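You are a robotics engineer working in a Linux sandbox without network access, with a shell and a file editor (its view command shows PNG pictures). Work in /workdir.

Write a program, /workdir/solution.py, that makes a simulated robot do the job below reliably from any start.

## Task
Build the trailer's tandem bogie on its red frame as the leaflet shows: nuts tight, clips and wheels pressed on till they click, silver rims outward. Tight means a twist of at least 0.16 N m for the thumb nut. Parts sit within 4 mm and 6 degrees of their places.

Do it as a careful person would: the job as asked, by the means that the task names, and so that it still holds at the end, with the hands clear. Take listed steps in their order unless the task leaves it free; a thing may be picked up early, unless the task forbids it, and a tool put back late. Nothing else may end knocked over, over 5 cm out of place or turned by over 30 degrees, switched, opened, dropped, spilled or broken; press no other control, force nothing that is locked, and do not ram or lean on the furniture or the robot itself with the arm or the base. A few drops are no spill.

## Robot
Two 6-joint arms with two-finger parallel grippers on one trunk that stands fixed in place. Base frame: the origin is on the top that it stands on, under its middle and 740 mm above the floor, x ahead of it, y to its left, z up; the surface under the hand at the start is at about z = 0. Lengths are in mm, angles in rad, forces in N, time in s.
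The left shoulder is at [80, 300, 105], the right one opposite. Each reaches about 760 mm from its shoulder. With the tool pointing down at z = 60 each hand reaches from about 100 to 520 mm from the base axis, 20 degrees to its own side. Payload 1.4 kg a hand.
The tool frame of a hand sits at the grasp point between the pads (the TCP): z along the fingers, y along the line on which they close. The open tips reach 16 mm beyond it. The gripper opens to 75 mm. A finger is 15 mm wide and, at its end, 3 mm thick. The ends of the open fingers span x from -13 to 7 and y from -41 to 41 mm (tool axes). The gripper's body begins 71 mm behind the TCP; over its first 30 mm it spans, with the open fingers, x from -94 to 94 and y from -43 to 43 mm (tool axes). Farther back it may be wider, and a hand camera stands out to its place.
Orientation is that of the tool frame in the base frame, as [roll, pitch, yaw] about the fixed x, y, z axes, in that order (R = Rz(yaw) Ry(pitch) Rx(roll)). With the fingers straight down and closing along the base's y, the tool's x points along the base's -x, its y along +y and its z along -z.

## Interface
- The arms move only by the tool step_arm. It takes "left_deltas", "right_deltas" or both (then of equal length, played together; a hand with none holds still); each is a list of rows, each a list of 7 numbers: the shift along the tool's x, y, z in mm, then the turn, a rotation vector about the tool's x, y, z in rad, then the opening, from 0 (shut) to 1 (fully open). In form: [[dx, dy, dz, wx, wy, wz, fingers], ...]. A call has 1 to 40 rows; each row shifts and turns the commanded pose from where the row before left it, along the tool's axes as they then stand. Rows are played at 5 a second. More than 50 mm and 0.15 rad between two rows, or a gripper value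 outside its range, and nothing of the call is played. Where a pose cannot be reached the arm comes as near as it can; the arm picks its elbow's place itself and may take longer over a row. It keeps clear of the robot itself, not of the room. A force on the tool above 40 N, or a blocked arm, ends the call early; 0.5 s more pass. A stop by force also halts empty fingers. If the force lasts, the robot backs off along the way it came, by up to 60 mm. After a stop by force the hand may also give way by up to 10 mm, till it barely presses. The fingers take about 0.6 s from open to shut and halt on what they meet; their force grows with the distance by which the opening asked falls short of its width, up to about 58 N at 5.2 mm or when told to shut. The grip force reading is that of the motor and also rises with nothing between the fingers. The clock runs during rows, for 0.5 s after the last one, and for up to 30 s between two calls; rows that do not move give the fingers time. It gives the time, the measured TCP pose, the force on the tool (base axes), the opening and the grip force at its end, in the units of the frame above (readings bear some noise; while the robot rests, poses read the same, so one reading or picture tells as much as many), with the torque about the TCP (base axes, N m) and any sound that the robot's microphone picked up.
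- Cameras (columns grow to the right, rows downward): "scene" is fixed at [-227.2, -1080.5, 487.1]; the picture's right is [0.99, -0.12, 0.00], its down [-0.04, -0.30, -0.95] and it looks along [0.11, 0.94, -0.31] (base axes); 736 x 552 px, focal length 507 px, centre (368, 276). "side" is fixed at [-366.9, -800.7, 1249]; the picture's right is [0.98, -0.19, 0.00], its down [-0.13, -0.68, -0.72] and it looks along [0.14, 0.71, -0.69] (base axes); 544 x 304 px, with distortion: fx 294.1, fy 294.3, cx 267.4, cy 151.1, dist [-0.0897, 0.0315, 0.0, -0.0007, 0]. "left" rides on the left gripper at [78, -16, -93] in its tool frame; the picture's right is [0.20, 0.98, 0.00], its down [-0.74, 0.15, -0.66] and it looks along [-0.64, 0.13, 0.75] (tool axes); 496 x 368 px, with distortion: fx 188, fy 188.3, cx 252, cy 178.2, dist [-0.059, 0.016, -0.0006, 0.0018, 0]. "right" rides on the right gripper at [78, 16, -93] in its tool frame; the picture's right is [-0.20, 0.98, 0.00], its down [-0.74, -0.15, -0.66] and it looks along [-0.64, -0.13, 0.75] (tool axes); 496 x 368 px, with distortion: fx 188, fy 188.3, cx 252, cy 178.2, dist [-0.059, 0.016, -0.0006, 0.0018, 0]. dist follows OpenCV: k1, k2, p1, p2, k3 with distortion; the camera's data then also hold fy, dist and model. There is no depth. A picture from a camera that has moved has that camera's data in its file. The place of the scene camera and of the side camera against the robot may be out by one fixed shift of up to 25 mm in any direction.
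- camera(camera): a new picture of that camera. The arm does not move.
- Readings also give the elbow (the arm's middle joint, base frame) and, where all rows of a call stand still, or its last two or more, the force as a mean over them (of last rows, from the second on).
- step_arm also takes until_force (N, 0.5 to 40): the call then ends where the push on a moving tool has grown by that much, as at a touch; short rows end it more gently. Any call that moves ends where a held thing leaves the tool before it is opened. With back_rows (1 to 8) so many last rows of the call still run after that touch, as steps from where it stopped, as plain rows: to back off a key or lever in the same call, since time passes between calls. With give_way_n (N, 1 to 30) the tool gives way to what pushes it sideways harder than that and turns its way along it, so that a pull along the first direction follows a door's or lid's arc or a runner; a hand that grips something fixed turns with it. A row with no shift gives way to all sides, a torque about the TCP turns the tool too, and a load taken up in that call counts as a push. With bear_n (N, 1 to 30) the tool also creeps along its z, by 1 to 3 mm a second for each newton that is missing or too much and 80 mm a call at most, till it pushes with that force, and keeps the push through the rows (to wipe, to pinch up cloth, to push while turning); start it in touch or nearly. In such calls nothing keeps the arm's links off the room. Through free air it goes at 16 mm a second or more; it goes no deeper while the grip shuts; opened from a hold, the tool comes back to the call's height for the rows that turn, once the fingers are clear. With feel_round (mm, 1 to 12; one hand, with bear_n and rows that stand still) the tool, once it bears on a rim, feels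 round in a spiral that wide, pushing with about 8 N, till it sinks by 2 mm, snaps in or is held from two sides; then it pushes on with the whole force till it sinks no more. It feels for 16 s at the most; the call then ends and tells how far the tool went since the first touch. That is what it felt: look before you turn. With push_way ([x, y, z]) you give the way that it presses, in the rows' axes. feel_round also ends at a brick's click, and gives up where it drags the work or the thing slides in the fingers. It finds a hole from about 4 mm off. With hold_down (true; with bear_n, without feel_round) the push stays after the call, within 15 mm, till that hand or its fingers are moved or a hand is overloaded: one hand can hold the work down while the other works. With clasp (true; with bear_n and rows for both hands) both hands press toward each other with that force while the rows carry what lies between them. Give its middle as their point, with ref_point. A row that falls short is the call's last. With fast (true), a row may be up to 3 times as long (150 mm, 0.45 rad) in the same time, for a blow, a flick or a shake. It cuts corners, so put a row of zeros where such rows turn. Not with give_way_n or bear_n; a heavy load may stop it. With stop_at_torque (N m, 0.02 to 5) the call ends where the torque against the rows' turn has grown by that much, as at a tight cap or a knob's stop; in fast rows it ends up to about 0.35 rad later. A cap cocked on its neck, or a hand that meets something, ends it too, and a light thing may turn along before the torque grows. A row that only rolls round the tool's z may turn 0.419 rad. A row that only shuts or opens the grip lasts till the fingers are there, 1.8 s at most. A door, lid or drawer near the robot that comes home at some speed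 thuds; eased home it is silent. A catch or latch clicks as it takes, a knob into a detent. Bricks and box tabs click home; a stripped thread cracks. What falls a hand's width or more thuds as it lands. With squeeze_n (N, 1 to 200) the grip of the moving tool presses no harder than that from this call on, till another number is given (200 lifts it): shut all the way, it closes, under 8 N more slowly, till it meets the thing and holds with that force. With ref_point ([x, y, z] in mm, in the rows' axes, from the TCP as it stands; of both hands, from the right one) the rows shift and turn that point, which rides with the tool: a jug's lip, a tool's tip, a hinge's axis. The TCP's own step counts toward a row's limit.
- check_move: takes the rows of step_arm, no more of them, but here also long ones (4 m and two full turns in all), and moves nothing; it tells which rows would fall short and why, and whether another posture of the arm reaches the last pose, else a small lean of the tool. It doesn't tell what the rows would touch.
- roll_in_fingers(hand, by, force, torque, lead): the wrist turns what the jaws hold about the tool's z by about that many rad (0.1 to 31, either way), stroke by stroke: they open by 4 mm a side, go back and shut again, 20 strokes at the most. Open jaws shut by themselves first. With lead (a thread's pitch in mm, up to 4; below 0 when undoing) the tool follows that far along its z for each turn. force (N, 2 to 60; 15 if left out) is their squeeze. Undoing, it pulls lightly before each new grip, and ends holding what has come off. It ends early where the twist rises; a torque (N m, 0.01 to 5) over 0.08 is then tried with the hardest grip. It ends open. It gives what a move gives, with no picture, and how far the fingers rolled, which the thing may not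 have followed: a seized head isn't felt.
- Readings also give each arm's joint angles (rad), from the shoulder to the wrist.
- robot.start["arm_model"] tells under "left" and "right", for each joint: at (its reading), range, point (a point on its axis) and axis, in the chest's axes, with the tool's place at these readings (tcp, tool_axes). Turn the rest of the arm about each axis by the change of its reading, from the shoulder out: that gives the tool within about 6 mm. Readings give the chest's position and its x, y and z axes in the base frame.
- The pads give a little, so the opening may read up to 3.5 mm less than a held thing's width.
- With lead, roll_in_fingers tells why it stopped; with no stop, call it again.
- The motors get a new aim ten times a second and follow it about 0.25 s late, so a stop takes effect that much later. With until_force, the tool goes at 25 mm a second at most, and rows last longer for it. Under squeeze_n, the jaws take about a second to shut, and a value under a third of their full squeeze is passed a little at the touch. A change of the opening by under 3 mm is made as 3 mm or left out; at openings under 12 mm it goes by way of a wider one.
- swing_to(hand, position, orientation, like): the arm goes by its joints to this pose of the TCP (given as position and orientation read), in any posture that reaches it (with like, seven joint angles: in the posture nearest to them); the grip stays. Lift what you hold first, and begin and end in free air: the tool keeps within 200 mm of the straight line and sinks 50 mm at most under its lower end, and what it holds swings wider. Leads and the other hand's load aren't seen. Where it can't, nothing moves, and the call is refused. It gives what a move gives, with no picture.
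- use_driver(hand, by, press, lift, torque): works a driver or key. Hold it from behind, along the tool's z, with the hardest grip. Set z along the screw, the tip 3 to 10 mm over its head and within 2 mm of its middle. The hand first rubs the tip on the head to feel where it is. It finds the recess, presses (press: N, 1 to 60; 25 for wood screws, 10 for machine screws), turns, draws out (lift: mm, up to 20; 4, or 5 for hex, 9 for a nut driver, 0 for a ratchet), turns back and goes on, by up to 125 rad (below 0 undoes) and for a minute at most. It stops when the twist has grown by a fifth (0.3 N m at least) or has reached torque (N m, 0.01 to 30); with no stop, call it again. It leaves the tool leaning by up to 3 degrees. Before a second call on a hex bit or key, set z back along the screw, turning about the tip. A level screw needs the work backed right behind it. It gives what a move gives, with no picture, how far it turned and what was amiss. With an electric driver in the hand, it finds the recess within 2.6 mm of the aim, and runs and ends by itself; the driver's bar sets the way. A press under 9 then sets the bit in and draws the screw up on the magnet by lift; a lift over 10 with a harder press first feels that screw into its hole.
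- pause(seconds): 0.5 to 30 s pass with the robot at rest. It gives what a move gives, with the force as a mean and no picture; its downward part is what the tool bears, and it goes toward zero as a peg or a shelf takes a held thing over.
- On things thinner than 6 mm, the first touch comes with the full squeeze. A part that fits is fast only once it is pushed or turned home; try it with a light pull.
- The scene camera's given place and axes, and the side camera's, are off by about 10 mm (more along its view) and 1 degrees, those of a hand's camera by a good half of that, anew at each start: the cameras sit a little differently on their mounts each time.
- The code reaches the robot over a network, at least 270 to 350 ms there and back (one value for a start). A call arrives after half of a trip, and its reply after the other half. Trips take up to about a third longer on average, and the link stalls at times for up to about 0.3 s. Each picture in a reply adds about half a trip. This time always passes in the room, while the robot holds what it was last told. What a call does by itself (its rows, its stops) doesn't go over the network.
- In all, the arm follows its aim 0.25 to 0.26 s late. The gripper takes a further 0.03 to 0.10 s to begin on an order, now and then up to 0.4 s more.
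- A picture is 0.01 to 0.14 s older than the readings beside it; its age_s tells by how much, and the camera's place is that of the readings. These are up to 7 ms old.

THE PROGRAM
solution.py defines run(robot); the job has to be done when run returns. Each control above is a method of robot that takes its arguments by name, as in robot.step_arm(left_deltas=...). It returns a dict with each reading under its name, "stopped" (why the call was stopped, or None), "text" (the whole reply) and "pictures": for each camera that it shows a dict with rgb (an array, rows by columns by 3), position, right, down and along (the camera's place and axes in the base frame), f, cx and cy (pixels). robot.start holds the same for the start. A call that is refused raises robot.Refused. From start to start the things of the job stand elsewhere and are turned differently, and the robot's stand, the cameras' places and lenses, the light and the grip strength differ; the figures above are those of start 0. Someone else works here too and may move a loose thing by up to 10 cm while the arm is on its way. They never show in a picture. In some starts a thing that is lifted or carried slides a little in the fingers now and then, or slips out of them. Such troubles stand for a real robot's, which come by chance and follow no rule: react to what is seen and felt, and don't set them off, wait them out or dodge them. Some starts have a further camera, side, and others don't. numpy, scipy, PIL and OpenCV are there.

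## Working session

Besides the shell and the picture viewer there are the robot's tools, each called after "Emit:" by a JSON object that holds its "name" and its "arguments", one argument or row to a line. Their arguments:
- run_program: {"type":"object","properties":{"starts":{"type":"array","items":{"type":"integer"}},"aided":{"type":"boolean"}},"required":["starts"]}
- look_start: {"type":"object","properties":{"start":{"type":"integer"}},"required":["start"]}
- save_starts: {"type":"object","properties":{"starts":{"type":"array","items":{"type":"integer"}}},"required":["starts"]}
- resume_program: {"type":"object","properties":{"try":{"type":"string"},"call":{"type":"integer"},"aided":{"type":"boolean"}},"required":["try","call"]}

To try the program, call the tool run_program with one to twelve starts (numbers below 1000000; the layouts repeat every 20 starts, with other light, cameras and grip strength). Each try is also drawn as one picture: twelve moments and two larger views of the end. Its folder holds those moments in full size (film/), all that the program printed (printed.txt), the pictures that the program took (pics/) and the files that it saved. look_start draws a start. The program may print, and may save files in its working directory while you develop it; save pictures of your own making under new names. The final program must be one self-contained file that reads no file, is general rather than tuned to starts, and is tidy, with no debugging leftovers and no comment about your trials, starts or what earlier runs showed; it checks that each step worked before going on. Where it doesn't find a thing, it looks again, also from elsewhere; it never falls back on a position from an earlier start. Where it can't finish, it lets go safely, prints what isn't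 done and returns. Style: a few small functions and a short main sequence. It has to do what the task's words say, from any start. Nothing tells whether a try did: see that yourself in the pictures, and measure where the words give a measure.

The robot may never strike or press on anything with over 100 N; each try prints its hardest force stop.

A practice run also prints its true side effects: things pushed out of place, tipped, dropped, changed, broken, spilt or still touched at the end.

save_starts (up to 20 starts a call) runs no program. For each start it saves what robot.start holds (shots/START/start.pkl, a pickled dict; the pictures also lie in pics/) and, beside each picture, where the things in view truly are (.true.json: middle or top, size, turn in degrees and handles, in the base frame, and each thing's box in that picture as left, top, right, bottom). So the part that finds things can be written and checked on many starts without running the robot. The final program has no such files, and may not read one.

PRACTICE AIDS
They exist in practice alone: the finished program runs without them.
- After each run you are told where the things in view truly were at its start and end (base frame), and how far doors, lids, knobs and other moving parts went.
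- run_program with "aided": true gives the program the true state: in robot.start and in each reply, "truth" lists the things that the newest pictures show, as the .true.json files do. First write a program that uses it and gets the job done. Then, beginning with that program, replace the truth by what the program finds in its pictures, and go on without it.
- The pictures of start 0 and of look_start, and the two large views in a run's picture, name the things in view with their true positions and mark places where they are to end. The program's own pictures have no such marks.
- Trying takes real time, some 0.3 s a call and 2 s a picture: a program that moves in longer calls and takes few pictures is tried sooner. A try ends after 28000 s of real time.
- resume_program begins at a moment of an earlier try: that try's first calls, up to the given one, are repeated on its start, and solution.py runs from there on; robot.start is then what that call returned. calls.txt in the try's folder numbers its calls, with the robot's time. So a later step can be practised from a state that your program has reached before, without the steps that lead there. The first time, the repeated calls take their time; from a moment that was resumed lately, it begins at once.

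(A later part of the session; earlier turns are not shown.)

```bash
cd /workdir/dev; for s in 20 28 22 25 29 32 35 31 37 34; do echo "== $s"; grep TROUBLE ../runs/041_start$s/log.txt|cut -c1-70|tr '\n' ';'; echo; done
```

```text
== 20
[720] TROUBLE a pose is out of reach;[898] TROUBLE the fingers met something;[1144] TROUBLE the wheel isn't where it was;
== 28
[296] TROUBLE the arm fell short;[559] TROUBLE the fingers met something;[939] TROUBLE the fingers met something;[953] TROUBLE the fingers met something;[968] TROUBLE the fingers met something;[1080] TROUBLE the clip isn't fast;[1567] TROUBLE the wheel isn't where it was;
== 22
[213] TROUBLE the washer has moved;[293] TROUBLE the washer isn't on its seat;[299] TROUBLE the washer isn't where it was;[312] TROUBLE the washer isn't where it was;[327] TROUBLE the washer isn't where it was;[343] TROUBLE the washer isn't where it was;[365] TROUBLE the washer has moved;[372] TROUBLE the washer isn't where it was;[389] TROUBLE the washer isn't where it was;[400] TROUBLE no washer is to be seen;[458] TROUBLE the washer has moved;[475] TROUBLE the grip on the washer is wrong;[481] TROUBLE the washer isn't where it was;[495] TROUBLE the washer isn't where it was;[511] TROUBLE the washer isn't where it was;[528] TROUBLE the washer isn't where it was;[543] TROUBLE the washer isn't where it was;
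== 25
[821] TROUBLE the arm fell short;[835] TROUBLE the arm fell short;[848] TROUBLE the arm fell short;[1070] TROUBLE stopped in row 6 (right hand): the held thing left the ;[1161] TROUBLE the frame may have moved;[1207] TROUBLE the wheel isn't where it was;[1239] TROUBLE stopped in row 7 (right hand): the held thing left the ;
== 29
[943] TROUBLE the fingers met something;[1037] TROUBLE the wheel isn't where it was;[1081] TROUBLE the wheel isn't where it was;[1096] TROUBLE the wheel isn't where it was;[1109] TROUBLE no wheel is to be seen;[1161] TROUBLE no room to stand the wheel up;[1162] TROUBLE no room to stand the wheel up;[1163] TROUBLE no room to stand the wheel up;[1164] TROUBLE no room to stand the wheel up;[1165] TROUBLE no room to stand the wheel up;[1166] TROUBLE no room to stand the wheel up;[1167] TROUBLE the wheel isn't where it was;[1183] TROUBLE the wheel isn't where it was;[1192] TROUBLE no wheel is to be seen;[1245] TROUBLE the wheel isn't where it was;[1277] TROUBLE the grip on the wheel is wrong;[1290] TROUBLE the wheel has moved;
== 32
[167] TROUBLE the washer isn't where it was;[1097] TROUBLE the wheel isn't where it was;[1110] TROUBLE no room to stand the wheel up;[1111] TROUBLE no room to stand the wheel up;[1112] TROUBLE no room to stand the wheel up;[1113] TROUBLE no room to stand the wheel up;[1114] TROUBLE no room to stand the wheel up;[1115] TROUBLE no room to stand the wheel up;[1116] TROUBLE the wheel isn't where it was;[1131] TROUBLE the wheel isn't where it was;[1148] TROUBLE the wheel isn't where it was;[1160] TROUBLE no wheel is to be seen;[1213] TROUBLE the wheel isn't where it was;[1229] TROUBLE the wheel isn't where it was;[1242] TROUBLE the wheel isn't where it was;[1251] TROUBLE no wheel is to be seen;[1298] TROUBLE no wheel is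 to be seen;
== 35
[881] TROUBLE the clip isn't fast;[1155] TROUBLE the wheel isn't where it was;[1186] TROUBLE the wheel isn't where it was;[1227] TROUBLE the wheel isn't where it was;[1240] TROUBLE the wheel isn't where it was;[1249] TROUBLE no wheel is to be seen;[1302] TROUBLE the wheel isn't where it was;[1315] TROUBLE the wheel isn't where it was;[1329] TROUBLE the wheel isn't where it was;[1342] TROUBLE the wheel isn't where it was;[1355] TROUBLE the wheel isn't where it was;[1368] TROUBLE the wheel isn't where it was;[1381] TROUBLE the wheel isn't where it was;[1394] TROUBLE the wheel isn't where it was;[1407] TROUBLE the wheel isn't where it was;[1416] TROUBLE no wheel is to be seen;[1468] TROUBLE the wheel isn't where it was;
== 31
[142] TROUBLE the fingers met something;[158] TROUBLE the fingers met something;[171] TROUBLE the fingers met something;[186] TROUBLE the fingers met something;[200] TROUBLE the fingers met something;[1050] TROUBLE the clip has moved;[1141] TROUBLE the clip isn't fast;[1221] TROUBLE the clip isn't fast;[1529] TROUBLE the wheel isn't where it was;[1572] TROUBLE the wheel isn't where it was;[1586] TROUBLE the wheel isn't where it was;[1600] TROUBLE the wheel isn't where it was;[1618] TROUBLE the wheel has moved;[1653] TROUBLE the grip on the wheel is wrong;[1680] TROUBLE the grip on the wheel is wrong;[1715] TROUBLE the grip on the wheel is wrong;[1722] TROUBLE no room to stand the wheel up;
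== 37
[121] TROUBLE the leaf spring has moved;[1170] TROUBLE the wheel isn't where it was;[1220] TROUBLE the wheel isn't where it was;[1235] TROUBLE the wheel isn't where it was;[1249] TROUBLE the wheel isn't where it was;[1251] TROUBLE no view of it;[1308] TROUBLE the wheel isn't where it was;[1326] TROUBLE the wheel isn't where it was;[1338] TROUBLE no wheel is to be seen;[1394] TROUBLE the wheel isn't where it was;[1412] TROUBLE the wheel isn't where it was;[1421] TROUBLE no wheel is to be seen;[1471] TROUBLE no wheel is to be seen;[1555] TROUBLE the wheel isn't where it was;[1569] TROUBLE the wheel isn't where it was;[1585] TROUBLE the wheel isn't where it was;[1594] TROUBLE no wheel is to be seen;
== 34
[160] TROUBLE the washer isn't where it was;[175] TROUBLE the washer isn't where it was;[192] TROUBLE the washer isn't where it was;[205] TROUBLE no washer is to be seen;[271] TROUBLE the fingers met something;[287] TROUBLE the fingers met something;[304] TROUBLE the fingers met something;[321] TROUBLE the fingers met something;[338] TROUBLE the grip on the washer is wrong;[361] TROUBLE the grip on the washer is wrong;[371] TROUBLE the washer has moved;[388] TROUBLE the fingers met something;[843] TROUBLE the thumb nut isn't fast;[852] TROUBLE the thumb nut isn't on its seat;[1111] TROUBLE the frame may have moved;[1158] TROUBLE the clip isn't where it was;[1472] TROUBLE the clip doesn't go on;
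```

```bash
cd /workdir/src; cat j_steps.py
```

```text
# ---------------------------------------------------------------- looking, picking, mounting

def look_round(bench, arm, point, radius, sides):
    """Pictures of a place from about these sides."""
    bench.use(arm)
    views = []
    for side in sides:
        tool = viewpoint(bench, arm, point, radius, unit(Z + side), views)
        with shunning(bench, arm, tool):
            arm.travel(bench.room(), tool, None if arm.part else WIDEST)
        views.append(arm.look())
    return views


@contextmanager
def shunning(bench, arm, tool):
    """Keeps the arm away, from now on, from a pose at which a step goes wrong."""
    try:
        yield
    except Trouble:
        bench.shunned.append((arm, tool))
        raise


def lose(bench, part):
    """Gives up what was known of a part's place."""
    bench.parts.remove(part)
    bench.last_seen = place(part.pose) * [1, 1, 0]
    for arm in bench.arms:
        arm.part = None if arm.part is part else arm.part
    raise Trouble(f"the {part.kind.name} isn't where it was")


def dismiss(bench, part):
    """Takes what looked like a part for something else."""
    bench.mistaken.append((WASHER.shape, part.pose))
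    lose(bench, part)


def search(bench, kind):
    """Looks for a missing part: round where it was last seen, or else over the whole table."""
    point, bench.last_seen = bench.last_seen, None
    if point is not None:
        views = look_round(bench, bench.nearest_arm(point), point, 140, (.5 * Y, -.5 * Y, -.5 * X, .5 * X))
    else:
        views = []
        for arm in bench.arms:
            bench.use(arm)
            for q in mirrored(arm, SURVEY + RNG.uniform(-4, 4, SURVEY.shape) * [1, 0, 0, 0, 0, 1] * DEG):
                with suppress(Trouble):
                    arm.travel(bench.room(), arm.tool(q), 0)
                views.append(arm.look())
    bench.search(kind, views)
    bench.forget([(kind.shape, part.pose) for part in bench.loose(kind)])
    log("searched", kind.name, [(show(part.pose), round(part.quality, 2)) for part in bench.loose(kind)])  #D
    if point is None and not bench.loose(kind):
        bench.mistaken = []


def inspect(bench, arm, part):
    """Takes a part's pose from close by."""
    kind, point = part.kind, place(part.pose)
    side = unit(part.pose[:3, :3] @ kind.across * [1, 1, 0] + .01 * Y) * (1.3 if kind is WHEEL else .8)
    views, screens = look_round(bench, arm, point, kind.shape.radius, (side, -side)), bench.near(point, part)
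    found = Part(kind, *presence(kind.shape, part.pose, views, screens, doubts((2, 2, .3), (.2, .2, 3))))
    if kind is not WHEEL or found.quality < .45:
        found = polish(examine(kind, point, views, screens, 6 + kind.shape.radius / 8, [part.pose]), views, screens)
    log("inspect", kind.name, arm.side, show(found.pose), round(found.quality, 2), place(found.pose) - point)  #D
    at_seat = (length(place(bench.frame @ kind.seats[bench.free_seats(kind)]) - place(found.pose)) < 20).any()
    if not distinct([found], [] if at_seat else bench.things(part), .42):
        dismiss(bench, part)
    part.pose = found.pose @ FLIP if kind is WHEEL and found.pose[:3, 2] @ part.pose[:3, 2] < 0 else found.pose
    if kind is WHEEL:
        turn_silver_up(part, views, screens)
        if part.silver < .4:
            turn_silver_up(part, look_round(bench, arm, point, 90, (3 * side, -3 * side)), screens)
    part.quality = 1
    part.seen_by.append(arm)


def presence(shape, T, views, screens, doubt):
    """Fits a pose that is nearly known; returns it with how well edges and paints agree."""
    T, share, _ = refine([(shape, view) for view in views], T, doubt, reaches=(4, 3, 2, 2), screens=screens)
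    return T, share ** .6 * max(likeness(shape, T[None], views)[0] / len(views), 0) ** .4


def pick(bench, arm, part, tool, grasp):
    """Grips a loose part."""
    kind, grip, screens = part.kind, inv(part.pose) @ tool, bench.near(place(part.pose), part)
    hover = shift(max(apply(part.pose, kind.shape.corners)[:, 2].max() + 28 - tool[2, 3], 25) * Z) @ tool
    arm.travel(bench.room(), hover, grasp.width + CLEARANCE)
    arm.settle(hover, 2)
    for view in views_of(place(part.pose), [arm.look()], screens, 1):
        doubt = doubts((1.5, 1.5, .6), (.5, .5, .1 if kind.round and abs(part.pose[2, 2]) > .9 else 2))
        T, quality = presence(kind.shape, part.pose, [view], screens, doubt)
        log("hover", kind.name, round(quality, 2), difference(T, part.pose)[:3], difference(T, part.pose)[3:] / DEG, show(tool))  #D
        if quality > .3:
            part.pose, tool = T, T @ grip
        elif not part.tries:
            part.tries = 1
            raise Trouble(f"the {kind.name} has moved")
    left = arm.creep(tool, -Z, 7)
    if left > kind.play[0]:
        raise Trouble("the fingers met something")
    arm.settle(shift(max(left, 0) * Z) @ tool, 1.2, 3)
    planned = inv(grip @ shift(PAD) @ turn(X, -grasp.slant) @ shift(-PAD))
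    held = nudge(planned, difference(inv(arm.pose) @ part.pose, inv(grip)) * [1, 0, 1, 0, 1, 0])
    arm.grip(0)
    log("gripped", round(left, 1), arm.opening, difference(held, planned)[:3])  #D
    if not grasp.width - (9 if grasp.slant else 4) < arm.opening < grasp.width + 1.5:
        if kind is AXLE and grasp.width < arm.opening < 15:
            part.pose, part.seen_by = part.pose @ turn(Z, 30 * DEG), [arm]
        arm.grip(grasp.width + CLEARANCE)
        raise Trouble(f"the grip on the {kind.name} is wrong")
    arm.part, arm.held, arm.taken, arm.grasp, part.tries = part, held, held, grasp, 0


def fetch(bench, kind):
    """Picks up the next part of a kind; returns the arm that holds it."""
    while bench.loose(kind):
        part, arm, tool, grasp = choose_pick(bench, kind)
        if tool is None:
            part.tries += 1
            if part.tries > 2:
                dismiss(bench, part)
        elif arm in part.seen_by:
            bench.use(arm)
            part.seen_by = []
            with shunning(bench, arm, tool):
                pick(bench, arm, part, tool, grasp)
            return arm
        inspect(bench, arm, part)
    raise Trouble(f"no {kind.name} is to be seen")


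def seek_frame(bench, arm):
    """Takes the frame's pose anew, from several sides."""
    views = look_round(bench, arm, place(bench.frame), 170, (.5 * Y, -.5 * Y, -.5 * X))
    bogie, rough = bench.bogie(), find_frame(views)
    starts = [bench.frame, rough if rough[:3, 0] @ bench.frame[:3, 0] > 0 else rough @ turn(Z, np.pi)]
    starts += [climb(bogie, T, views, doubts((8, 8, 2), (2, 2, 4))) for T in starts]
    fits = [refine([(bogie, view) for view in views], T, doubts((9, 9, .5), (.2, .2, 4)), lying(*T[:2, 3], heading(T[:, 0])),
                   (7, 5, 4, 3, 2, 2), load_of(arm)) for T in starts]
    T, share, _ = max(fits, key=lambda fit: fit[1])
    log("sought", [round(fit[1], 2) for fit in fits], difference(T, bench.frame)[:3], difference(T, bench.frame)[3:] / DEG)  #D
    if share > .35:
        bench.frame_sought = bench.step
        bench.move_frame(T)


def load_of(arm):
    return [(arm.part.kind.shape, arm.pose @ arm.held)] if arm.part else []


def locate_frame(bench, arm, view):
    """The frame's pose as this picture has it; where that is in doubt, the frame is sought anew."""
    sightings, doubt = [(bench.bogie(), view)], doubts((3, 3, 1.2), (.3, .3, 1.5))
    screens = load_of(arm) + [(p.kind.shape, p.pose) for p in bench.parts if not p.checked and p is not arm.part
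                              and length(place(p.pose) - place(bench.frame)) < 230]
    T, share, _ = refine(sightings, bench.frame, doubt, None, (6, 4, 3, 2), screens)
    if share < .62:
        starts = [T, *nudge(bench.frame, box((-6, 0, 6), (-6, 0, 6)) @ np.eye(6)[:2])]
        T, share = best_fit(sightings, starts, doubt, bench.frame, screens, .006)
    move = difference(T, bench.frame) * [1, 1, 0, 0, 0, 1]
    log("frame", round(share, 2), difference(T, bench.frame)[:3], difference(T, bench.frame)[3:] / DEG)  #D
    if share < .43 + .17 * ramp(length(move / doubts(1, .5)), 4, 8) and bench.step > bench.frame_sought + 1:
        seek_frame(bench, arm)
        raise Trouble("the frame may have moved")
    bench.move_frame(nudge(bench.frame, move * .7 * ramp(share, .5, .65)))
    return T if share > .4 else bench.frame


def reach_in(bench, arm, grip, opening, play=4):
    """Lowers the hand to a tool pose that is given from the frame; returns the frame's pose as the hand sees it."""
    bench.use(arm)
    over = shift(max(88 - grip[2, 3], 24) * Z)
    with shunning(bench, arm, bench.frame @ grip):
        arm.travel(bench.room(), over @ bench.frame @ grip, opening)
        frame = locate_frame(bench, arm, arm.look())
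        arm.settle(over @ frame @ grip)
        if arm.creep(frame @ grip, -Z, 5) > play:
            raise Trouble("the fingers met something")
    return frame


def make_room(bench):
    """Drags the bare frame a little way, if the wheels would have no room where it stands."""
    site = choose_site(bench)
    if site is not None:
        arm, grip = choose_hold(bench, site)
        reach_in(bench, arm, grip, 28)
        arm.grip(0)
        grip = inv(bench.frame) @ arm.pose
        left = arm.creep(site @ grip, unit(place(site @ grip) - place(arm.pose)), 8)
        arm.relax()
        T = arm.pose @ inv(grip)
        log("dragged", round(left, 1), arm.opening, arm.force, difference(T, site)[:3], difference(T, site)[3:] / DEG)  #D
        bench.move_frame(lying(*T[:2, 3], heading(T[:, 0])))
        arm.grip(28)
        seek_frame(bench, arm)


def measure_load(arm, view):
    """Takes from a picture how the part sits in the fingers; a small one's distance counts in full once it has slid."""
    shape, own, near = arm.part.kind.shape, copy(view), np.arange(-6, 7, 3)
    own.pose = arm.mount
    starts = [climb(shape, arm.held, [own], doubts((3, .2, 2), (.1, 7, .1))), *shift(box(near, [0], near)) @ arm.held]
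    toll = .012 if shape is WHEEL.shape else .02
    T, share = best_fit([(shape, own)], starts, doubts((3, .3, 3), (.5, 3, .5)), arm.held, toll=toll)
    log("load", round(share, 2), difference(T, arm.held)[:3], difference(T, arm.held)[3:] / DEG, arm.opening)  #D
    slide, sight = place(T) - place(arm.taken), unit(place(T) - place(arm.mount))
    trust = max(ramp(shape.radius, 0, 45), ramp(length(np.cross(slide, sight)), 1.5, 3))
    arm.held = shift((trust - 1) * (slide @ sight) * sight) @ T


def check_load(bench, arm):
    """Notices when the part has left the fingers."""
    if arm.part and arm.opening < 4:
        arm.part.pose = arm.pose @ arm.held
        lose(bench, arm.part)


def let_go(bench, arm):
    part, arm.part = arm.part, None
    arm.relax()
    part.pose = arm.pose @ arm.held
    arm.grip(arm.grasp.width + CLEARANCE)
    return part


def lay_down(bench, arm):
    """Lets go just above the table, where the part comes to rest."""
    part = let_go(bench, arm)
    part.pose = levelled(part.kind, part.pose)
    arm.rise(bench.room())


def set_down(bench, arm, tool):
    """Lays the held part on the table, to be gripped anew."""
    kind, hover = arm.part.kind, shift(25 * Z) @ tool
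    arm.travel(bench.room(), hover)
    check_load(bench, arm)
    measure_load(arm, arm.look())
    arm.settle(hover, 2)
    lowest = min(bottom(kind.shape, tool @ arm.held), apply(tool, finger_points(arm.grasp.width + CLEARANCE))[:, 2].min())
    arm.creep(shift(-(lowest + 1) * Z) @ tool, -Z, 4)
    lay_down(bench, arm)


def lies_flat(part):
    return part.kind is WHEEL and abs(part.pose[2, 2]) > .75


def stand_up(bench, wheel):
    """Stands a flat wheel on its tread. It is too wide to be gripped, but wedges between the open fingers."""
    arm, tool, tipping = choose_tipping(bench, wheel)
    bench.use(arm)
    wheel.seen_by = []
    with shunning(bench, arm, tool):
        arm.travel(bench.room(), shift(35 * Z) @ tool, WIDEST)
        arm.settle(shift(35 * Z) @ tool, 1.5)
        if arm.creep(tool, -Z, 7) > 5:
            raise Trouble("the fingers met something")
        arm.settle(tool, 1.2, 3)
        arm.creep(tool @ shift(13 * X), tool[:3, 0], 3)
        arm.grip(0, 12)
        log("wedged", arm.opening)  #D
        arm.part, arm.held, arm.grasp = wheel, inv(tool @ shift(9 * X)) @ wheel.pose, Grip(WIDEST, False, 0)
        arm.taken = arm.held
        arm.travel(bench.room(), tipping[0])
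        check_load(bench, arm)
    arm.follow(arm.solved(tipping[1:]))
    lay_down(bench, arm)


def line_up(bench, arm, goal, away):
    """Holds the part off its goal on the frame, by pictures of both; returns the tool pose for the goal."""
    tool = bench.frame @ goal @ inv(arm.held)
    for _ in range(3):
        arm.settle(shift(away) @ tool, 1.5)
        check_load(bench, arm)
        view = arm.look()
        measure_load(arm, view)
        tool, before = locate_frame(bench, arm, view) @ goal @ inv(arm.held), tool
        if length(place(tool) - place(before)) < 4:
            break
    return tool


def lead_in(bench, arm, seat, tool):
    """Brings the held part on to its seat as far as it goes without force, feeling for the way if need be."""
    kind, goal = arm.part.kind, inv(bench.frame) @ tool @ arm.held
    raised = length(place(goal) - place(kind.seats[seat]))
    out, reach = unit(entry(kind, bench.frame @ goal)), kind.entry - raised
    arm.travel(bench.room(), shift(out * reach) @ tool)
    for offsets in (0, 2.2, -2.2), (0, 4.4, -4.4, 2j, -2j), (0, 3 + 2j, 3 - 2j, -3 + 2j, -3 - 2j, 6.6, -6.6):
        tool, back = line_up(bench, arm, goal, out * reach), reach
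        across = unit(np.cross(place(tool @ arm.held) - place(tool @ arm.mount), out))
        for offset in offsets:
            aimed = shift(offset.real * np.cross(out, across) + offset.imag * across) @ tool
            arm.settle(shift(out * back) @ aimed)
            left = arm.creep(aimed, -out, 3)
            log("led in", kind.name, seat, offset, round(left + raised, 1), difference(arm.pose, aimed)[:3], arm.force, show(tool))  #D
            if left + raised < kind.play[1]:
                return
            arm.relax()
            back = min(left + 6, reach)
            caught = arm.creep(shift(out * back) @ aimed, out, 3) > 3
            if caught:
                log("caught")  #D
                return
        arm.creep(shift(out * reach) @ tool, out, 6)
    arm.grasp = arm.grasp._replace(mounts=False)
    raise Trouble(f"the {kind.name} doesn't go on")


def deliver(bench, arm):
    """Takes the held part to its seat, or to a stop on the way."""
    seat, tool = choose_drop(bench, arm)
    with shunning(bench, arm, tool):
        if seat is None:
            return set_down(bench, arm, tool)
        arm.sounds = ""
        lead_in(bench, arm, seat, tool)
    part = let_go(bench, arm)
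    part.seat, part.tries, part.fast = seat, 0, "snap" in arm.sounds
    bench.move_frame(bench.frame)


# ---------------------------------------------------------------- fastening and checking

def meets_twist(arm, path, torque):
    """Turns the hand along a path; returns whether a twist of that much stopped it."""
    try:
        arm.follow(path, stop_at_torque=torque)
    except Trouble as trouble:
        if "torque" not in str(trouble):
            raise
        return True
    return False


def screw(bench, nut):
    """Turns a nut down its stud, stroke by stroke, and at last slowly with a hard grip; returns whether it is tight."""
    arm, tools = choose_stroke(bench, nut)
    grips, down, wide = inv(bench.frame) @ shift(2 * Z) @ tools, False, NUT.widths[0] + CLEARANCE
    for stroke in range(8 * 48 // len(tools) + 2):
        if stroke % 4 == 0:
            tools = reach_in(bench, arm, grips[0], wide) @ grips
        path = arm.solved(tools)
        arm.settle(tools[0], 1.2, 3)
        arm.grip(0, 200 if down else 20)
        if arm.opening < 18:
            arm.grip(wide)
            return False
        slowly = np.linspace(path[:-1], path[1:], 4, axis=1)[:6, 1:].reshape(-1, 6)
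        opening, start = arm.opening, arm.pose  #D
        stopped = meets_twist(arm, slowly, .3) if down else meets_twist(arm, path[1:], .15)
        log("stroke", down, stopped, round(length(untwist(inv(start) @ arm.pose)[3:]) / DEG), opening, arm.opening, arm.torque, arm.force, difference(arm.pose @ shift(PAD), start @ shift(PAD))[:3])  #D
        arm.relax()
        arm.grip(wide)
        if down and stopped:
            return True
        down = stopped
        arm.follow(path[length(path - arm.q).argmin()::-1])
    return False


def press(bench, clip):
    """Presses a clip home with the shut fingertips, harder and harder; returns whether it clicked."""
    arm, grip = choose_press(bench, clip)
    arm.sounds = ""
    tool = reach_in(bench, arm, shift(-5 * Z) @ grip, 0, 10) @ shift(-5 * Z) @ grip
    for force in (22, 28, 33, 37, 44):
        if "snap" not in arm.sounds and length(difference(arm.pose @ shift(TIP), tool @ shift(TIP))[:3]) < 8:
            log("press", force, difference(arm.pose @ shift(TIP), tool @ shift(TIP))[:3], arm.force)  #D
            with suppress(Trouble):
                arm.press(-force * Z, TIP)
    log("pressed", difference(arm.pose @ shift(TIP), tool @ shift(TIP))[:3], arm.sounds)  #D
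    return "snap" in arm.sounds


def pinch(bench, wheel):
    """Presses a wheel home between the fingers, against the spring; returns whether it clicked."""
    arm, grip = choose_pinch(bench, wheel)
    arm.sounds = ""
    reach_in(bench, arm, grip, WIDEST)
    for squeeze in (25, 25, 35, 35, 45, 45, 200, 200):
        if "snap" not in arm.sounds:
            arm.grip(0, squeeze)
            log("pinched", squeeze, arm.opening, arm.sounds)  #D
    arm.grip(WIDEST)
    return "snap" in arm.sounds


FASTENINGS = {NUT: screw, CLIP: press, WHEEL: pinch}


def sits(bench, part, seat, view, slack):
    """Whether a picture shows a part within some slack of its seat, rather than farther out or elsewhere."""
    kind, screens = part.kind, bench.near(place(seat), part)
    poses = shift(np.outer([*range(0, slack + 1, 3), slack + 6], unit(entry(kind, seat)))) @ seat
    *within, (_, beyond) = fits = [presence(kind.shape, T, [view], screens, doubts(1.5, 1.5)) for T in poses]
    log("SEATED", kind.name, part.seat, *[(round(float(q), 2), difference(T, seat)[:3].round().tolist()) for T, q in fits])  #D
    return any(quality > max(.34, beyond - .06) and length(difference(T, expected) / doubts((5, 5, 3.5), 6)) < 1
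               for (T, quality), expected in zip(within, poses))


def check_seated(bench, part, slack):
    """Looks whether a part sits on its seat, in doubt from two more sides; if not, it is loose."""
    arm, kind = bench.busy, part.kind
    arm.rise(bench.room())
    for side in (None, .7 * bench.frame[:3, 0], -.7 * bench.frame[:3, 0]):
        view = arm.look() if side is None else look_round(bench, arm, place(part.pose), kind.shape.radius, [side])[0]
        if sits(bench, part, locate_frame(bench, arm, view) @ kind.seats[part.seat], view, slack):
            return
    if not part.fast:
        part.seat = None
        raise Trouble(f"the {kind.name} isn't on its seat")


def secure(bench, part):
    """Fastens a part that has been put on, if its kind needs that, and checks it. A clip gets one try to a placing."""
    fasten = FASTENINGS.get(part.kind)
    if fasten and not part.fast and part.tries < 3:
        if part.tries:
            check_seated(bench, part, 6)
        part.fast, part.tries = fasten(bench, part), part.tries + 1
        if not part.fast:
            part.seat = None if part.kind is CLIP else part.seat
            raise Trouble(f"the {part.kind.name} isn't fast")
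    check_seated(bench, part, 0)
    part.checked = True


# ---------------------------------------------------------------- the job

def advance(bench, kind):
    """Takes the next step with the parts of a kind."""
    for part in bench.parts:
        if part.seat is not None and not part.checked:
            return secure(bench, part)
    if bench.busy and bench.busy.part:
        return deliver(bench, bench.busy)
    if not bench.loose(kind):
        search(bench, kind)
    for wheel in filter(lies_flat, bench.loose(kind)):
        if wheel.tries < 6:
            wheel.tries += bool(wheel.seen_by)
            return stand_up(bench, wheel) if wheel.seen_by else inspect(bench, bench.nearest_arm(place(wheel.pose)), wheel)
    deliver(bench, fetch(bench, kind))


def attempt(bench, step, *arguments):
    """Takes a step, and brings the arm clear if it goes wrong; returns whether it worked."""
    bench.step += 1
    checkpoint(bench, (bench.unfinished() or [WHEEL])[0])  #D
    try:
        step(bench, *arguments)
        return True
    except Trouble as trouble:
        log("TROUBLE", trouble)  #D
    if arm := bench.busy:
        with suppress(Trouble):
            arm.relax()
            check_load(bench, arm)
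        with suppress(Trouble):
            if not arm.part and arm.fingers < arm.opening - 2:
                arm.grip(arm.opening + CLEARANCE)
            arm.rise(bench.room())
    troubled()  #D
    return False


def check_rims(bench):
    """Looks at the wheels from both sides of the bogie; one that shows its dark side doesn't count as done."""
    for wheels in WHEEL.seats.reshape(2, 2, 4, 4):
        T = bench.frame @ wheels.mean(0)
        view = look_round(bench, bench.nearest_arm(place(T)), place(T), 130, [3 * T[:3, 2]])[0]
        for part in bench.parts:
            if part.kind is WHEEL and part.checked and part.pose[:3, 2] @ T[:3, 2] > 0:
                log("rim", part.seat, round(shine(part.pose, view, []), 2))  #D
                part.fast = part.fast and shine(part.pose, view, []) > -.2


def withdraw(bench):
    """Lays down what is still held, and parks the arms."""
    arm = bench.busy
    if arm and arm.part:
        arm.grasp = arm.grasp._replace(mounts=False)
        deliver(bench, arm)
    bench.use(None)


def run(robot):
    bench = Bench(robot)
    any(attempt(bench, make_room) for _ in range(3))
    while bench.unfinished() and bench.step < 110:
        attempt(bench, advance, bench.unfinished()[0])
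    attempt(bench, check_rims)
    any(attempt(bench, withdraw) for _ in range(5))
    undone = bench.unfinished() + [part.kind for part in bench.parts if part.kind in FASTENINGS and not part.fast]
    print("Not done: " + ", ".join(kind.name + "s" for kind in KINDS if kind in undone) if undone else "The bogie is built.")
```

```bash
cd /workdir/src; cat h_bench.py i_planning.py
```

```text
# ---------------------------------------------------------------- what is known of the table

SURVEY = np.array([[20, -20, 110, 80, -5, -10], [45, 25, 65, 75, 0, -80], [45, -15, 115, 80, 30, -110],
                   [-20, -30, 120, 65, 0, -80], [-35, -5, 95, 80, 0, -85], [-25, 5, 90, 75, -10, 65],
                   [-40, -15, 85, 80, -45, 90], [-45, 5, 105, 80, -55, 100], [-15, 15, 90, 70, -45, 90],
                   [25, 0, 110, 55, -35, 100], [35, 20, 75, 75, -10, 100]]) * DEG
PARK = np.array([-70, -20, 112, 80, 0, 0]) * DEG


def mirrored(arm, q):
    """The right arm's joint angles as they are for this arm."""
    return q * [-arm.sign, 1, 1, 1, -arm.sign, -arm.sign]


def retire(arm):
    """Parks an arm that is high over the table."""
    with suppress(Trouble):
        arm.follow(mirrored(arm, np.array([SURVEY[0], PARK])))


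def survey(arm):
    """Pictures of the arm's half of the table, the first three with open fingers."""
    views = []
    for k, q in enumerate(SURVEY):
        arm.fingers = WIDEST * (1 if k < 3 else .5 if k < 4 else 0)
        with suppress(Trouble):
            arm.follow([mirrored(arm, q)])
        views.append(arm.look())
    retire(arm)
    return views


class Bench:
    """The arms, the frame, the parts and the heights of everything else."""

    def __init__(self, robot):
        self.arms = Arm(robot, "left"), Arm(robot, "right")
        retire(self.arms[1])
        self.take_in(survey(self.arms[0]) + survey(self.arms[1]))

    def take_in(self, views):
        self.frame = calibrate(self.arms, views)
        self.parts, self.shunned, self.mistaken = [], [], []
        self.busy = self.last_seen = None
        self.step, self.frame_sought = 0, -2
        for pair in find_parts(PAIR, views, self.things(), 2):
            middle = shift(CRADLE_FLOOR * Z) @ levelled(PAIR, pair.pose)
            self.parts += [Part(WHEEL, middle @ shift(z * Z), pair.quality + .1) for z in CRADLED]
            log("pair", show(pair.pose), round(pair.quality, 2))  #D
        for kind in 2 * (WHEEL, AXLE, SPRING, CLIP, NUT, WASHER):
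            self.search(kind, views)
        self.terrain = carve(views)
        self.forget(self.things())
        open_up(self.terrain)
        cradles = [(CRADLE, lying(*wheel.pose[:2, 3], heading(wheel.pose[:, 2]))) for wheel in self.loose(WHEEL)]
        self.terrain = np.maximum(self.terrain, stamp(cradles))
        for part in self.parts:  #D
            log("found", part.kind.name, show(part.pose), round(part.quality, 2), round(part.silver, 2))  #D

    def forget(self, things):
        """Takes known things and their shadows out of the terrain."""
        for shape, T in things:
            shadow = widened(stamp([(shape, T)]), 20 if shape is WHEEL.shape else 14 if shape is FRAME else 7)
            self.terrain[(shadow > 0) & np.isin(self.terrain, LEVELS)] = 0

    def things(self, *but):
        carried = [arm.part for arm in self.arms] + list(but)
        return [(FRAME, self.frame)] + [(part.kind.shape, part.pose) for part in self.parts if part not in carried]

    def room(self, *but):
        return Room(self.terrain, self.things(*but))

    def near(self, point, but=None):
        """The known things that may hide something near a point."""
        return [(shape, T) for shape, T in self.things(but) if length(place(T) - point) < shape.radius + 90]

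    def bogie(self):
        """The frame with the parts that are known to sit on it."""
        return Assembly([(FRAME, SAME)] + [(p.kind.shape, p.kind.seats[p.seat]) for p in self.parts if p.checked])

    def unfinished(self):
        return [kind for kind in KINDS if sum(p.kind is kind and p.checked for p in self.parts) < len(kind.seats)]

    def loose(self, kind):
        return [part for part in self.parts if part.kind is kind and part.seat is None]

    def free_seats(self, kind):
        return [k for k in range(len(kind.seats)) if not any(p.kind is kind and p.seat == k for p in self.parts)]

    def search(self, kind, views):
        """Adds as many of the missing parts of a kind as the views show; surer ones oust doubtful ones."""
        doubtful = [part for part in self.parts if part.quality < .5]
        wanted = len(kind.seats) - sum(part.kind is kind and part not in doubtful for part in self.parts)
        found = find_parts(kind, views, self.things(*doubtful) + self.mistaken, wanted) if wanted else []
        kept = distinct(found + doubtful, [], 0)
        spare = [part for part in kept if part.kind is kind][wanted:]
        self.parts = [part for part in self.parts if part not in doubtful] + [part for part in kept if part not in spare]
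        for part in self.loose(WHEEL):
            if not part.silver:
                turn_silver_up(part, views, self.near(place(part.pose), part))

    def nearest_arm(self, point):
        return min(self.arms, key=lambda arm: length(place(arm.base) - point))

    def use(self, arm):
        """Parks the other arm."""
        if self.busy not in (None, arm):
            room = self.room()
            self.busy.rise(room)
            self.busy.follow(self.busy.route(room, mirrored(self.busy, PARK)))
        self.busy = arm

    def move_frame(self, T):
        self.frame = T
        for part in self.parts:
            if part.seat is not None:
                part.pose = T @ part.kind.seats[part.seat]
# ---------------------------------------------------------------- choosing grips

DOWN = turn(Y, np.pi)
RELAY, HOPELESS = 12, 60
Grip = namedtuple("Grip", "width mounts slant")
STROKE_STEP = 7.5 * DEG
WEDGE = shift([21, 0, -9]) @ DOWN @ shift(-TIP)
TOPPLES = {-2: 3, -1: .7, 0: 0, 1: .7, 2: 3}


def hand_costs(bench, arm, room, tools, widths, play):
    """What it costs to grip or let go at a row of tool poses, and the poses, raised where the fingers need it."""
    cost, tools = arm.strain(tools), tools.copy()
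    for other, T in bench.shunned:
        alike = (length(place(tools) - place(T)) < 25) & ((tools[:, :3, :3] * T[:3, :3]).sum((1, 2)) > 2.93)
        cost += 8 * (alike & (other is arm))
    k = np.isfinite(cost)
    lift, crowding = room.crowding(tools[k], np.broadcast_to(widths, cost.shape)[k])
    cost[k] += np.where(lift <= play, crowding + lift / 3, np.inf)
    tools[k, 2, 3] += lift
    return cost, tools


def grip_costs(bench, arm, room, kind, poses, grips, widths, usable, play):
    """For each pose of a part and each grip: the cost and the tool pose of the best way that its symmetry allows."""
    sunk = shift(np.outer(bottom(kind.shape, poses).clip(None, 0), Z))[:, None, None]
    tools = (inv(sunk) @ poses[:, None, None])[:, None] @ kind.symmetries[:, None, None] @ grips
    cost = np.full(tools.shape[:-2], np.inf)
    k = usable & (tools[..., 2, 2] < -.35) & (abs(tools[..., 2, 1]) < .72)
    cost[k], tools[k] = hand_costs(bench, arm, room, tools[k], np.broadcast_to(widths[:, None], k.shape)[k], play)
    cost += 25 * tools[..., 2, 1] ** 2
    best = cost.argmin(1)[:, None]
    return np.take_along_axis(cost, best, 1)[:, 0], sunk @ np.take_along_axis(tools, best[..., None, None], 1)[:, 0]


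def seat_costs(bench, arm, room, kind, seats, grips, widths, usable):
    """The same for mounting a part, which has to come to its seat from the right side."""
    poses = bench.frame @ kind.seats[seats]
    cost, tools = grip_costs(bench, arm, room, kind, poses, grips, widths, usable, kind.play[1] - 2)
    for k, pose in enumerate(poses):
        away = shift(entry(kind, pose))
        cost[k] += arm.strain(away @ tools[k], 10) * (1 if kind is CLIP else .5)
        cost[k] += (2 - above(room.near, apply(away @ pose, kind.shape.skin(400)[0])).min()).clip(0) * 2
    return cost, tools


def entry(kind, seat):
    """From a seat to where a part begins its way onto it."""
    return kind.entry * (seat[:3, 2] if kind is WHEEL else Z)


def free_spots(taken, radius):
    """Bare places on the table, well apart, the roomiest and most central first."""
    gaps = cv2.distanceTransform((taken == 0).astype(np.uint8), cv2.DIST_L2, 5)
    points = box(np.arange(170, 480, 10), np.arange(-360, 361, 10), [0])
    gap = gaps[tuple((points[:, :2] - MAP_CORNER).astype(int).T)]
    order = np.argsort(length(points - 270 * X) / 2 - gap.clip(0, radius + 30) * 3)
    spots = []
    for point in points[order][gap[order] > 25]:
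        if len(spots) < 10 and all(length(point - other) > 65 for other in spots):
            spots.append(point)
    return spots


class Plan:
    """What each grip on a part of some kind still costs on its way to each free seat, if need be by way of the table."""

    def __init__(self, bench, kind):
        self.bench, self.kind, self.seats = bench, kind, bench.free_seats(kind)
        self.stops = np.zeros((0, 4, 4))
        self.onward = self.mount_costs(self.seats, [])

    def mount_costs(self, seats, taken):
        """The costs by seat, arm, grip and approach, with some further seats taken."""
        bench, kind = self.bench, self.kind
        things = bench.things(*bench.loose(kind)) + [(kind.shape, bench.frame @ kind.seats[k]) for k in taken]
        room, mounting = Room(bench.terrain, things), kind.usable & (np.arange(len(kind.grips)) < 2)[:, None]
        return np.stack([seat_costs(bench, arm, room, kind, seats, kind.grips, kind.widths, mounting)[0]
                         for arm in bench.arms], 1)

    def urgency(self):
        """How much dearer each seat gets if it is left till last."""
        last = [self.mount_costs([k], set(self.seats) - {k}).min() for k in self.seats]
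        return (np.minimum(last, HOPELESS) - self.onward.min((1, 2, 3))).clip(0, 30)

    def pick_costs(self, arm, room, poses):
        kind = self.kind
        return grip_costs(self.bench, arm, room, kind, poses, kind.grips, kind.widths, kind.usable, kind.play[0])

    def add_stops(self):
        """Allows for setting the part down, and gripping it anew."""
        kind, room, stops, risks = self.kind, self.bench.room(), [], []
        seats = self.bench.frame @ kind.seats[self.seats]
        taken = np.maximum(room.wide, widened(stamp([(kind.shape, shift(entry(kind, T)) @ T) for T in seats]), 25))
        for spot, (k, rest) in itertools.product(free_spots(taken, kind.shape.radius), enumerate(kind.rests)):
            flat = kind.round and abs(rest[2, 2]) > .9
            poses = lying(*spot[:2], np.arange(0, 360, 360 if flat else 20) * DEG) @ levelled(kind, rest)
            poses = poses[(above(taken, apply(poses, kind.shape.skin(400)[0]) * [1, 1, 0]) == 0).all(1)]
            stops.append(poses)
            risks += [RELAY + (0 if k == 0 else 20 if kind.round else 4)] * len(poses)
        if risks:
            picks = np.stack([np.concatenate([self.pick_costs(arm, room, poses)[0] for poses in stops if len(poses)])
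                              for arm in self.bench.arms], 1)
            drops = np.min([np.roll(picks, k, -1) + cost for k, cost in self.topples().items()], 0)
            for _ in range(3):
                self.values = (picks + self.onward[:, None]).min((2, 3, 4)) + risks
                self.onward = np.minimum(self.onward, (drops + self.values[..., None, None, None]).min(1))
            self.stops = np.concatenate(stops)

    def topples(self):
        """By how many steps of approach a part may be let go aslant, and at what cost."""
        return {0: 0} if self.kind in (WHEEL, AXLE) else TOPPLES


def choose_pick(bench, kind):
    """The part, arm, tool pose and grip of the best next pick; the last two are None where there is no grip."""
    plan, parts = Plan(bench, kind), bench.loose(kind)
    picks = [[plan.pick_costs(arm, bench.room(part), part.pose[None]) for arm in bench.arms] for part in parts]
    costs = np.array([[cost[0] + (arm is not bench.busy) * .3 for (cost, _), arm in zip(row, bench.arms)] for row in picks])
    entries = np.array([place(T) + entry(kind, T) for T in bench.frame @ kind.seats[plan.seats]])
    near = np.array([length(entries - place(part.pose)) < 2.6 * kind.shape.radius for part in parts])
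    delay = 6 * (near.sum(0) - near) - plan.urgency()
    for widen in (plan.add_stops, None):
        totals = (costs[:, None] + plan.onward).clip(0, HOPELESS)
        best = totals.min((2, 3, 4))
        p, s = min(zip(*linear_sum_assignment(best)), key=lambda pair: best[pair] + delay[pair])
        if best[p, s] < RELAY + 5 or not widen:
            break
        widen()
    log("choose", kind.name, best.round(1).tolist(), "stops", len(plan.stops), delay[p].round(), p, plan.seats[s])  #D
    parts[p].bound = plan.seats[s]
    if best[p, s] == HOPELESS:
        return parts[p], *choose_slanted_pick(bench, parts[p])
    a, g, k = np.unravel_index(totals[p, s].argmin(), totals.shape[2:])
    return parts[p], bench.arms[a], picks[p][a][1][0, g, k], Grip(kind.widths[g], g < 2, 0)


def choose_slanted_pick(bench, part):
    """For a part that offers no proper grip, one aslant that will do to lay it down elsewhere."""
    kind, room, options = part.kind, bench.room(part), []
    for arm, slant in itertools.product(bench.arms, np.array([-45, -30, -15, 15, 30, 45]) * DEG):
        grips = kind.grips @ shift(PAD) @ turn(X, slant) @ shift(-PAD)
        cost, tools = grip_costs(bench, arm, room, kind, part.pose[None], grips, kind.widths + 5, kind.usable, 5)
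        k = np.unravel_index(cost.argmin(), cost.shape)
        options.append((cost[k] + 5 * abs(slant) + k[1] // 2 * 2, arm, tools[k], Grip(kind.widths[k[1]] + 5, False, slant)))
    cost, *best = min(options, key=lambda option: option[0])
    log("slanted", round(cost, 1), best[2])  #D
    return best if cost < HOPELESS else (bench.nearest_arm(place(part.pose)), None, None)


def choose_drop(bench, arm):
    """Where the held part goes: its seat and the tool pose there, or None and a tool pose over the table."""
    part, grip, width = arm.part, inv(arm.held), np.array([arm.grasp.width])
    kind, room = part.kind, bench.room()
    direct, tool = seat_costs(bench, arm, room, kind, [part.bound], grip[None, None], width, arm.grasp.mounts)
    if direct.item() < RELAY + 5:
        return part.bound, tool[0, 0, 0]
    plan = Plan(bench, kind)
    plan.add_stops()
    if len(plan.stops):
        steps, extra = np.array(list(plan.topples().items())).T
        grips = grip @ shift(PAD) @ turn(Y, steps * 2 * np.pi / APPROACHES) @ shift(-PAD)
        cost, tools = grip_costs(bench, arm, room, kind, plan.stops, grips[None], width, True, 8)
        cost = cost[:, 0] + extra + plan.values[plan.seats.index(part.bound), :, None].clip(0, HOPELESS)
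        n, k = np.unravel_index(cost.argmin(), cost.shape)
        log("drop", round(direct.item(), 1), round(cost[n, k], 1), show(plan.stops[n]), steps[k])  #D
        if cost[n, k] < direct.item():
            return None, tools[n, 0, k]
    if np.isinf(direct.item()):
        raise Trouble(f"no place for the {kind.name}")
    return part.bound, tool[0, 0, 0]


def choose_tipping(bench, wheel):
    """An arm, its tool pose beside a flat wheel, and the tool poses that tip the wheel upright over a free spot."""
    plan, room, options = Plan(bench, WHEEL), bench.room(wheel), []
    plan.add_stops()
    around, angles = turn(Z, np.arange(0, 360, 10) * DEG), np.linspace(0, 84, 13) * DEG
    heights = 43 * np.sin(angles) + 13 * np.cos(angles) + 6 + 16 * ramp(angles, 60 * DEG, 84 * DEG)
    spots = shift(place(plan.stops[plan.stops[:, 2, 2] > .9]) * [1, 1, 0])
    paths = (spots[:, None] @ around).reshape(-1, 1, 4, 4) @ shift(np.outer(heights, Z)) @ turn(Y, -angles) @ WEDGE
    tight = (7 - above(room.wide, apply(paths, BODY_POINTS)).min((1, 2))).clip(0)
    tools = wheel.pose @ (SAME if wheel.pose[2, 2] > 0 else FLIP) @ around @ shift(9 * X) @ WEDGE
    for arm in bench.arms if len(paths) else ():
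        first = hand_costs(bench, arm, room, tools, WIDEST - 9, 0)[0]
        first += hand_costs(bench, arm, room, tools @ shift(13 * X), WIDEST - 9, 0)[0]
        then = arm.strain(paths).max(1) + 2 * tight
        options.append((first.min() + then.min(), arm, tools[first.argmin()], paths[then.argmin()]))
    cost, *best = min(options, key=lambda option: option[0], default=[np.inf])
    log("tipping", round(cost, 1), len(spots), *([show(best[1]), show(best[2][-1])] if best else []))  #D
    if cost > HOPELESS:
        raise Trouble("no room to stand the wheel up")
    return best


def viewpoint(bench, arm, point, radius, wanted, earlier):
    """A tool pose from which the camera sees a point well: from about a wanted side, and not as before."""
    room = bench.room()
    yaw, tilt, gap = box(np.arange(0, 360, 15) * DEG, np.arange(-45, 46, 15) * DEG, (0, 25, 60, 110)).T
    tools = shift(point) @ turn(Z, yaw) @ DOWN @ turn(Y, tilt) @ shift(-np.outer(gap + 45 + .6 * radius, Z) - 10 * X)
    cost, tools = hand_costs(bench, arm, room, shift(-12 * Z) @ tools, WIDEST - CLEARANCE, 0)
    tools = shift(12 * Z) @ tools
    sights = unit(place(tools @ arm.mount) - point)
    rays = point + sights[:, None] * np.arange(radius + 10, 150, 5)[:, None]
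    cost = cost + gap / 25 - 8 * sights @ wanted + 5 * (above(room.known, rays) < 0).any(1)
    for view in earlier:
        cost += 8 * ramp(sights @ unit(place(view.pose) - point), .7, 1)
    if np.isinf(cost.min()):
        raise Trouble("no view of it")
    return tools[cost.argmin()]


def choose_stroke(bench, nut):
    """The arm and the tool poses for the longest easy clockwise stroke on a nut."""
    room, options = bench.room(nut), []
    for arm, tilt in itertools.product(bench.arms, np.arange(-40, 41, 10) * DEG):
        tools = shift(place(nut.pose)) @ turn(Z, -np.arange(96) * STROKE_STEP) @ DOWN @ turn(Y, tilt) @ shift(-PAD)
        cost, _ = hand_costs(bench, arm, room, tools, NUT.widths[0], 0)
        good = (cost[1:] < 6.5) & (cost[:-1] < 6.5) & (abs(np.diff(arm.joints(tools), axis=0)).max(1) < .5)
        for first in range(48):
            steps = min(np.argmin(np.r_[good[first:], False]), 28)
            merit = np.log(steps + 1e-3) * 3 - cost[first:first + steps + 1].mean() - 4 * abs(tilt) - .3 * (arm is not bench.busy)
            options.append((merit, steps, arm, tools[first:first + steps + 1]))
    _, steps, arm, tools = max(options, key=lambda option: option[0])
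    log("stroke", arm.side, steps, round(_, 1), show(tools[0]))  #D
    if steps < 3:
        raise Trouble("no room to turn the nut")
    return arm, tools


def cheapest(bench, room, tools, width, extra):
    """The best arm and tool pose of several, the pose given from the frame."""
    costs = np.array([hand_costs(bench, arm, room, tools, width, 0)[0] + extra + (arm is not bench.busy) for arm in bench.arms])
    a, k = np.unravel_index(costs.argmin(), costs.shape)
    log("cheapest", bench.arms[a].side, round(costs.min(), 1), show(tools[k]))  #D
    if np.isinf(costs.min()):
        raise Trouble("no room for the hand")
    return bench.arms[a], inv(bench.frame) @ tools[k]


def choose_press(bench, clip):
    """The arm and tool pose that have the shut fingertips over a clip, and the soft wrist right above them."""
    yaw, tilt = box(np.arange(0, 360, 15) * DEG, np.arange(-29, -4, 4) * DEG).T
    tools = shift(place(clip.pose) + 12 * Z) @ turn(Z, yaw) @ DOWN @ turn(Y, tilt) @ shift(-TIP)
    towards_drum = -tools[:, :3, 0] @ bench.frame[:3, 0] * np.sign(CLIP.seats[clip.seat, 0, 3])
    return cheapest(bench, bench.room(clip), tools, 0, 25 * abs(tilt + 13 * DEG) + 20 * ramp(towards_drum, -.2, .6))


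def choose_pinch(bench, wheel):
    """The arm and tool pose that have one finger outside a wheel and the other behind the spring, beside the axle."""
    flip, tilt, aside = box((0, np.pi), np.arange(-50, 51, 5) * DEG, (13.2, 15, 17)).T
    middle = wheel.pose @ shift(-15.5 * Z) @ turn(X, np.pi / 2) @ turn(Z, flip)
    tools = middle @ turn(Y, tilt) @ shift(-np.outer(aside, X) - 9 * Z)
    return cheapest(bench, bench.room(), tools, WIDEST - CLEARANCE, aside / 2 + 3 * abs(tilt))


def choose_site(bench):
    """A pose of the frame near its own that leaves the wheels a free way on to the axles; None if its own does."""
    moves = box(np.arange(-44, 45, 4), np.arange(-44, 45, 4), np.arange(-10, 11, 5) * DEG)
    moves = moves[(abs(length(moves[:, :2]) - 29) < 14) | ~moves.any(1)]
    sites = nudge(bench.frame, moves @ np.eye(6)[[0, 1, 5]]).astype(np.float32)
    ways = [shift(k * entry(WHEEL, T)) @ T for T in WHEEL.seats for k in (0, .5, 1)]
    wheels = apply(sites, np.concatenate([apply(T, WHEEL.shape.skin(400)[0]) for T in ways]))
    plate = apply(sites, box(np.linspace(-55, 55, 23), np.linspace(-125, 125, 51), [0]))
    others = np.maximum(bench.terrain, stamp(bench.things()[1:]))
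    cost = length(moves[:, :2]) / 50 + 4 * abs(moves[:, 2]) + 3.2 * moves.any(1)
    cost += 14 * ramp(apply(sites, place(np.array(ways)))[..., 0].max(1), 505, 605)
    for margin, toll in (0, 4), (4, 2), (9, 1):
        cost += toll * ramp(-above(widened(bench.terrain, margin), wheels).min(1), -2, 4)
        cost += toll * ramp((above(widened(others, margin), plate) < 0).sum(1), 0, 4)
    log("site", round(cost[~moves.any(1)][0], 1), round(cost.min(), 1), moves[cost.argmin()] / [1, 1, DEG])  #D
    return sites[cost.argmin()].astype(float) if moves[cost.argmin()].any() else None


def choose_hold(bench, site):
    """The arm and tool pose that grip the frame's middle cross member, and can take it to a site."""
    flip, tilt, aside = box((0, np.pi), np.arange(-45, 21, 5) * DEG, np.arange(-12, 13, 4)).T
    grips = turn(Z, flip) @ DOWN @ shift(np.outer(aside, X) - 18 * Z) @ turn(Y, tilt) @ shift(-PAD)
    extra = np.min([arm.strain(site @ grips) for arm in bench.arms], 0) + abs(aside) / 8
    return cheapest(bench, bench.room(), bench.frame @ grips, 14, extra)
```

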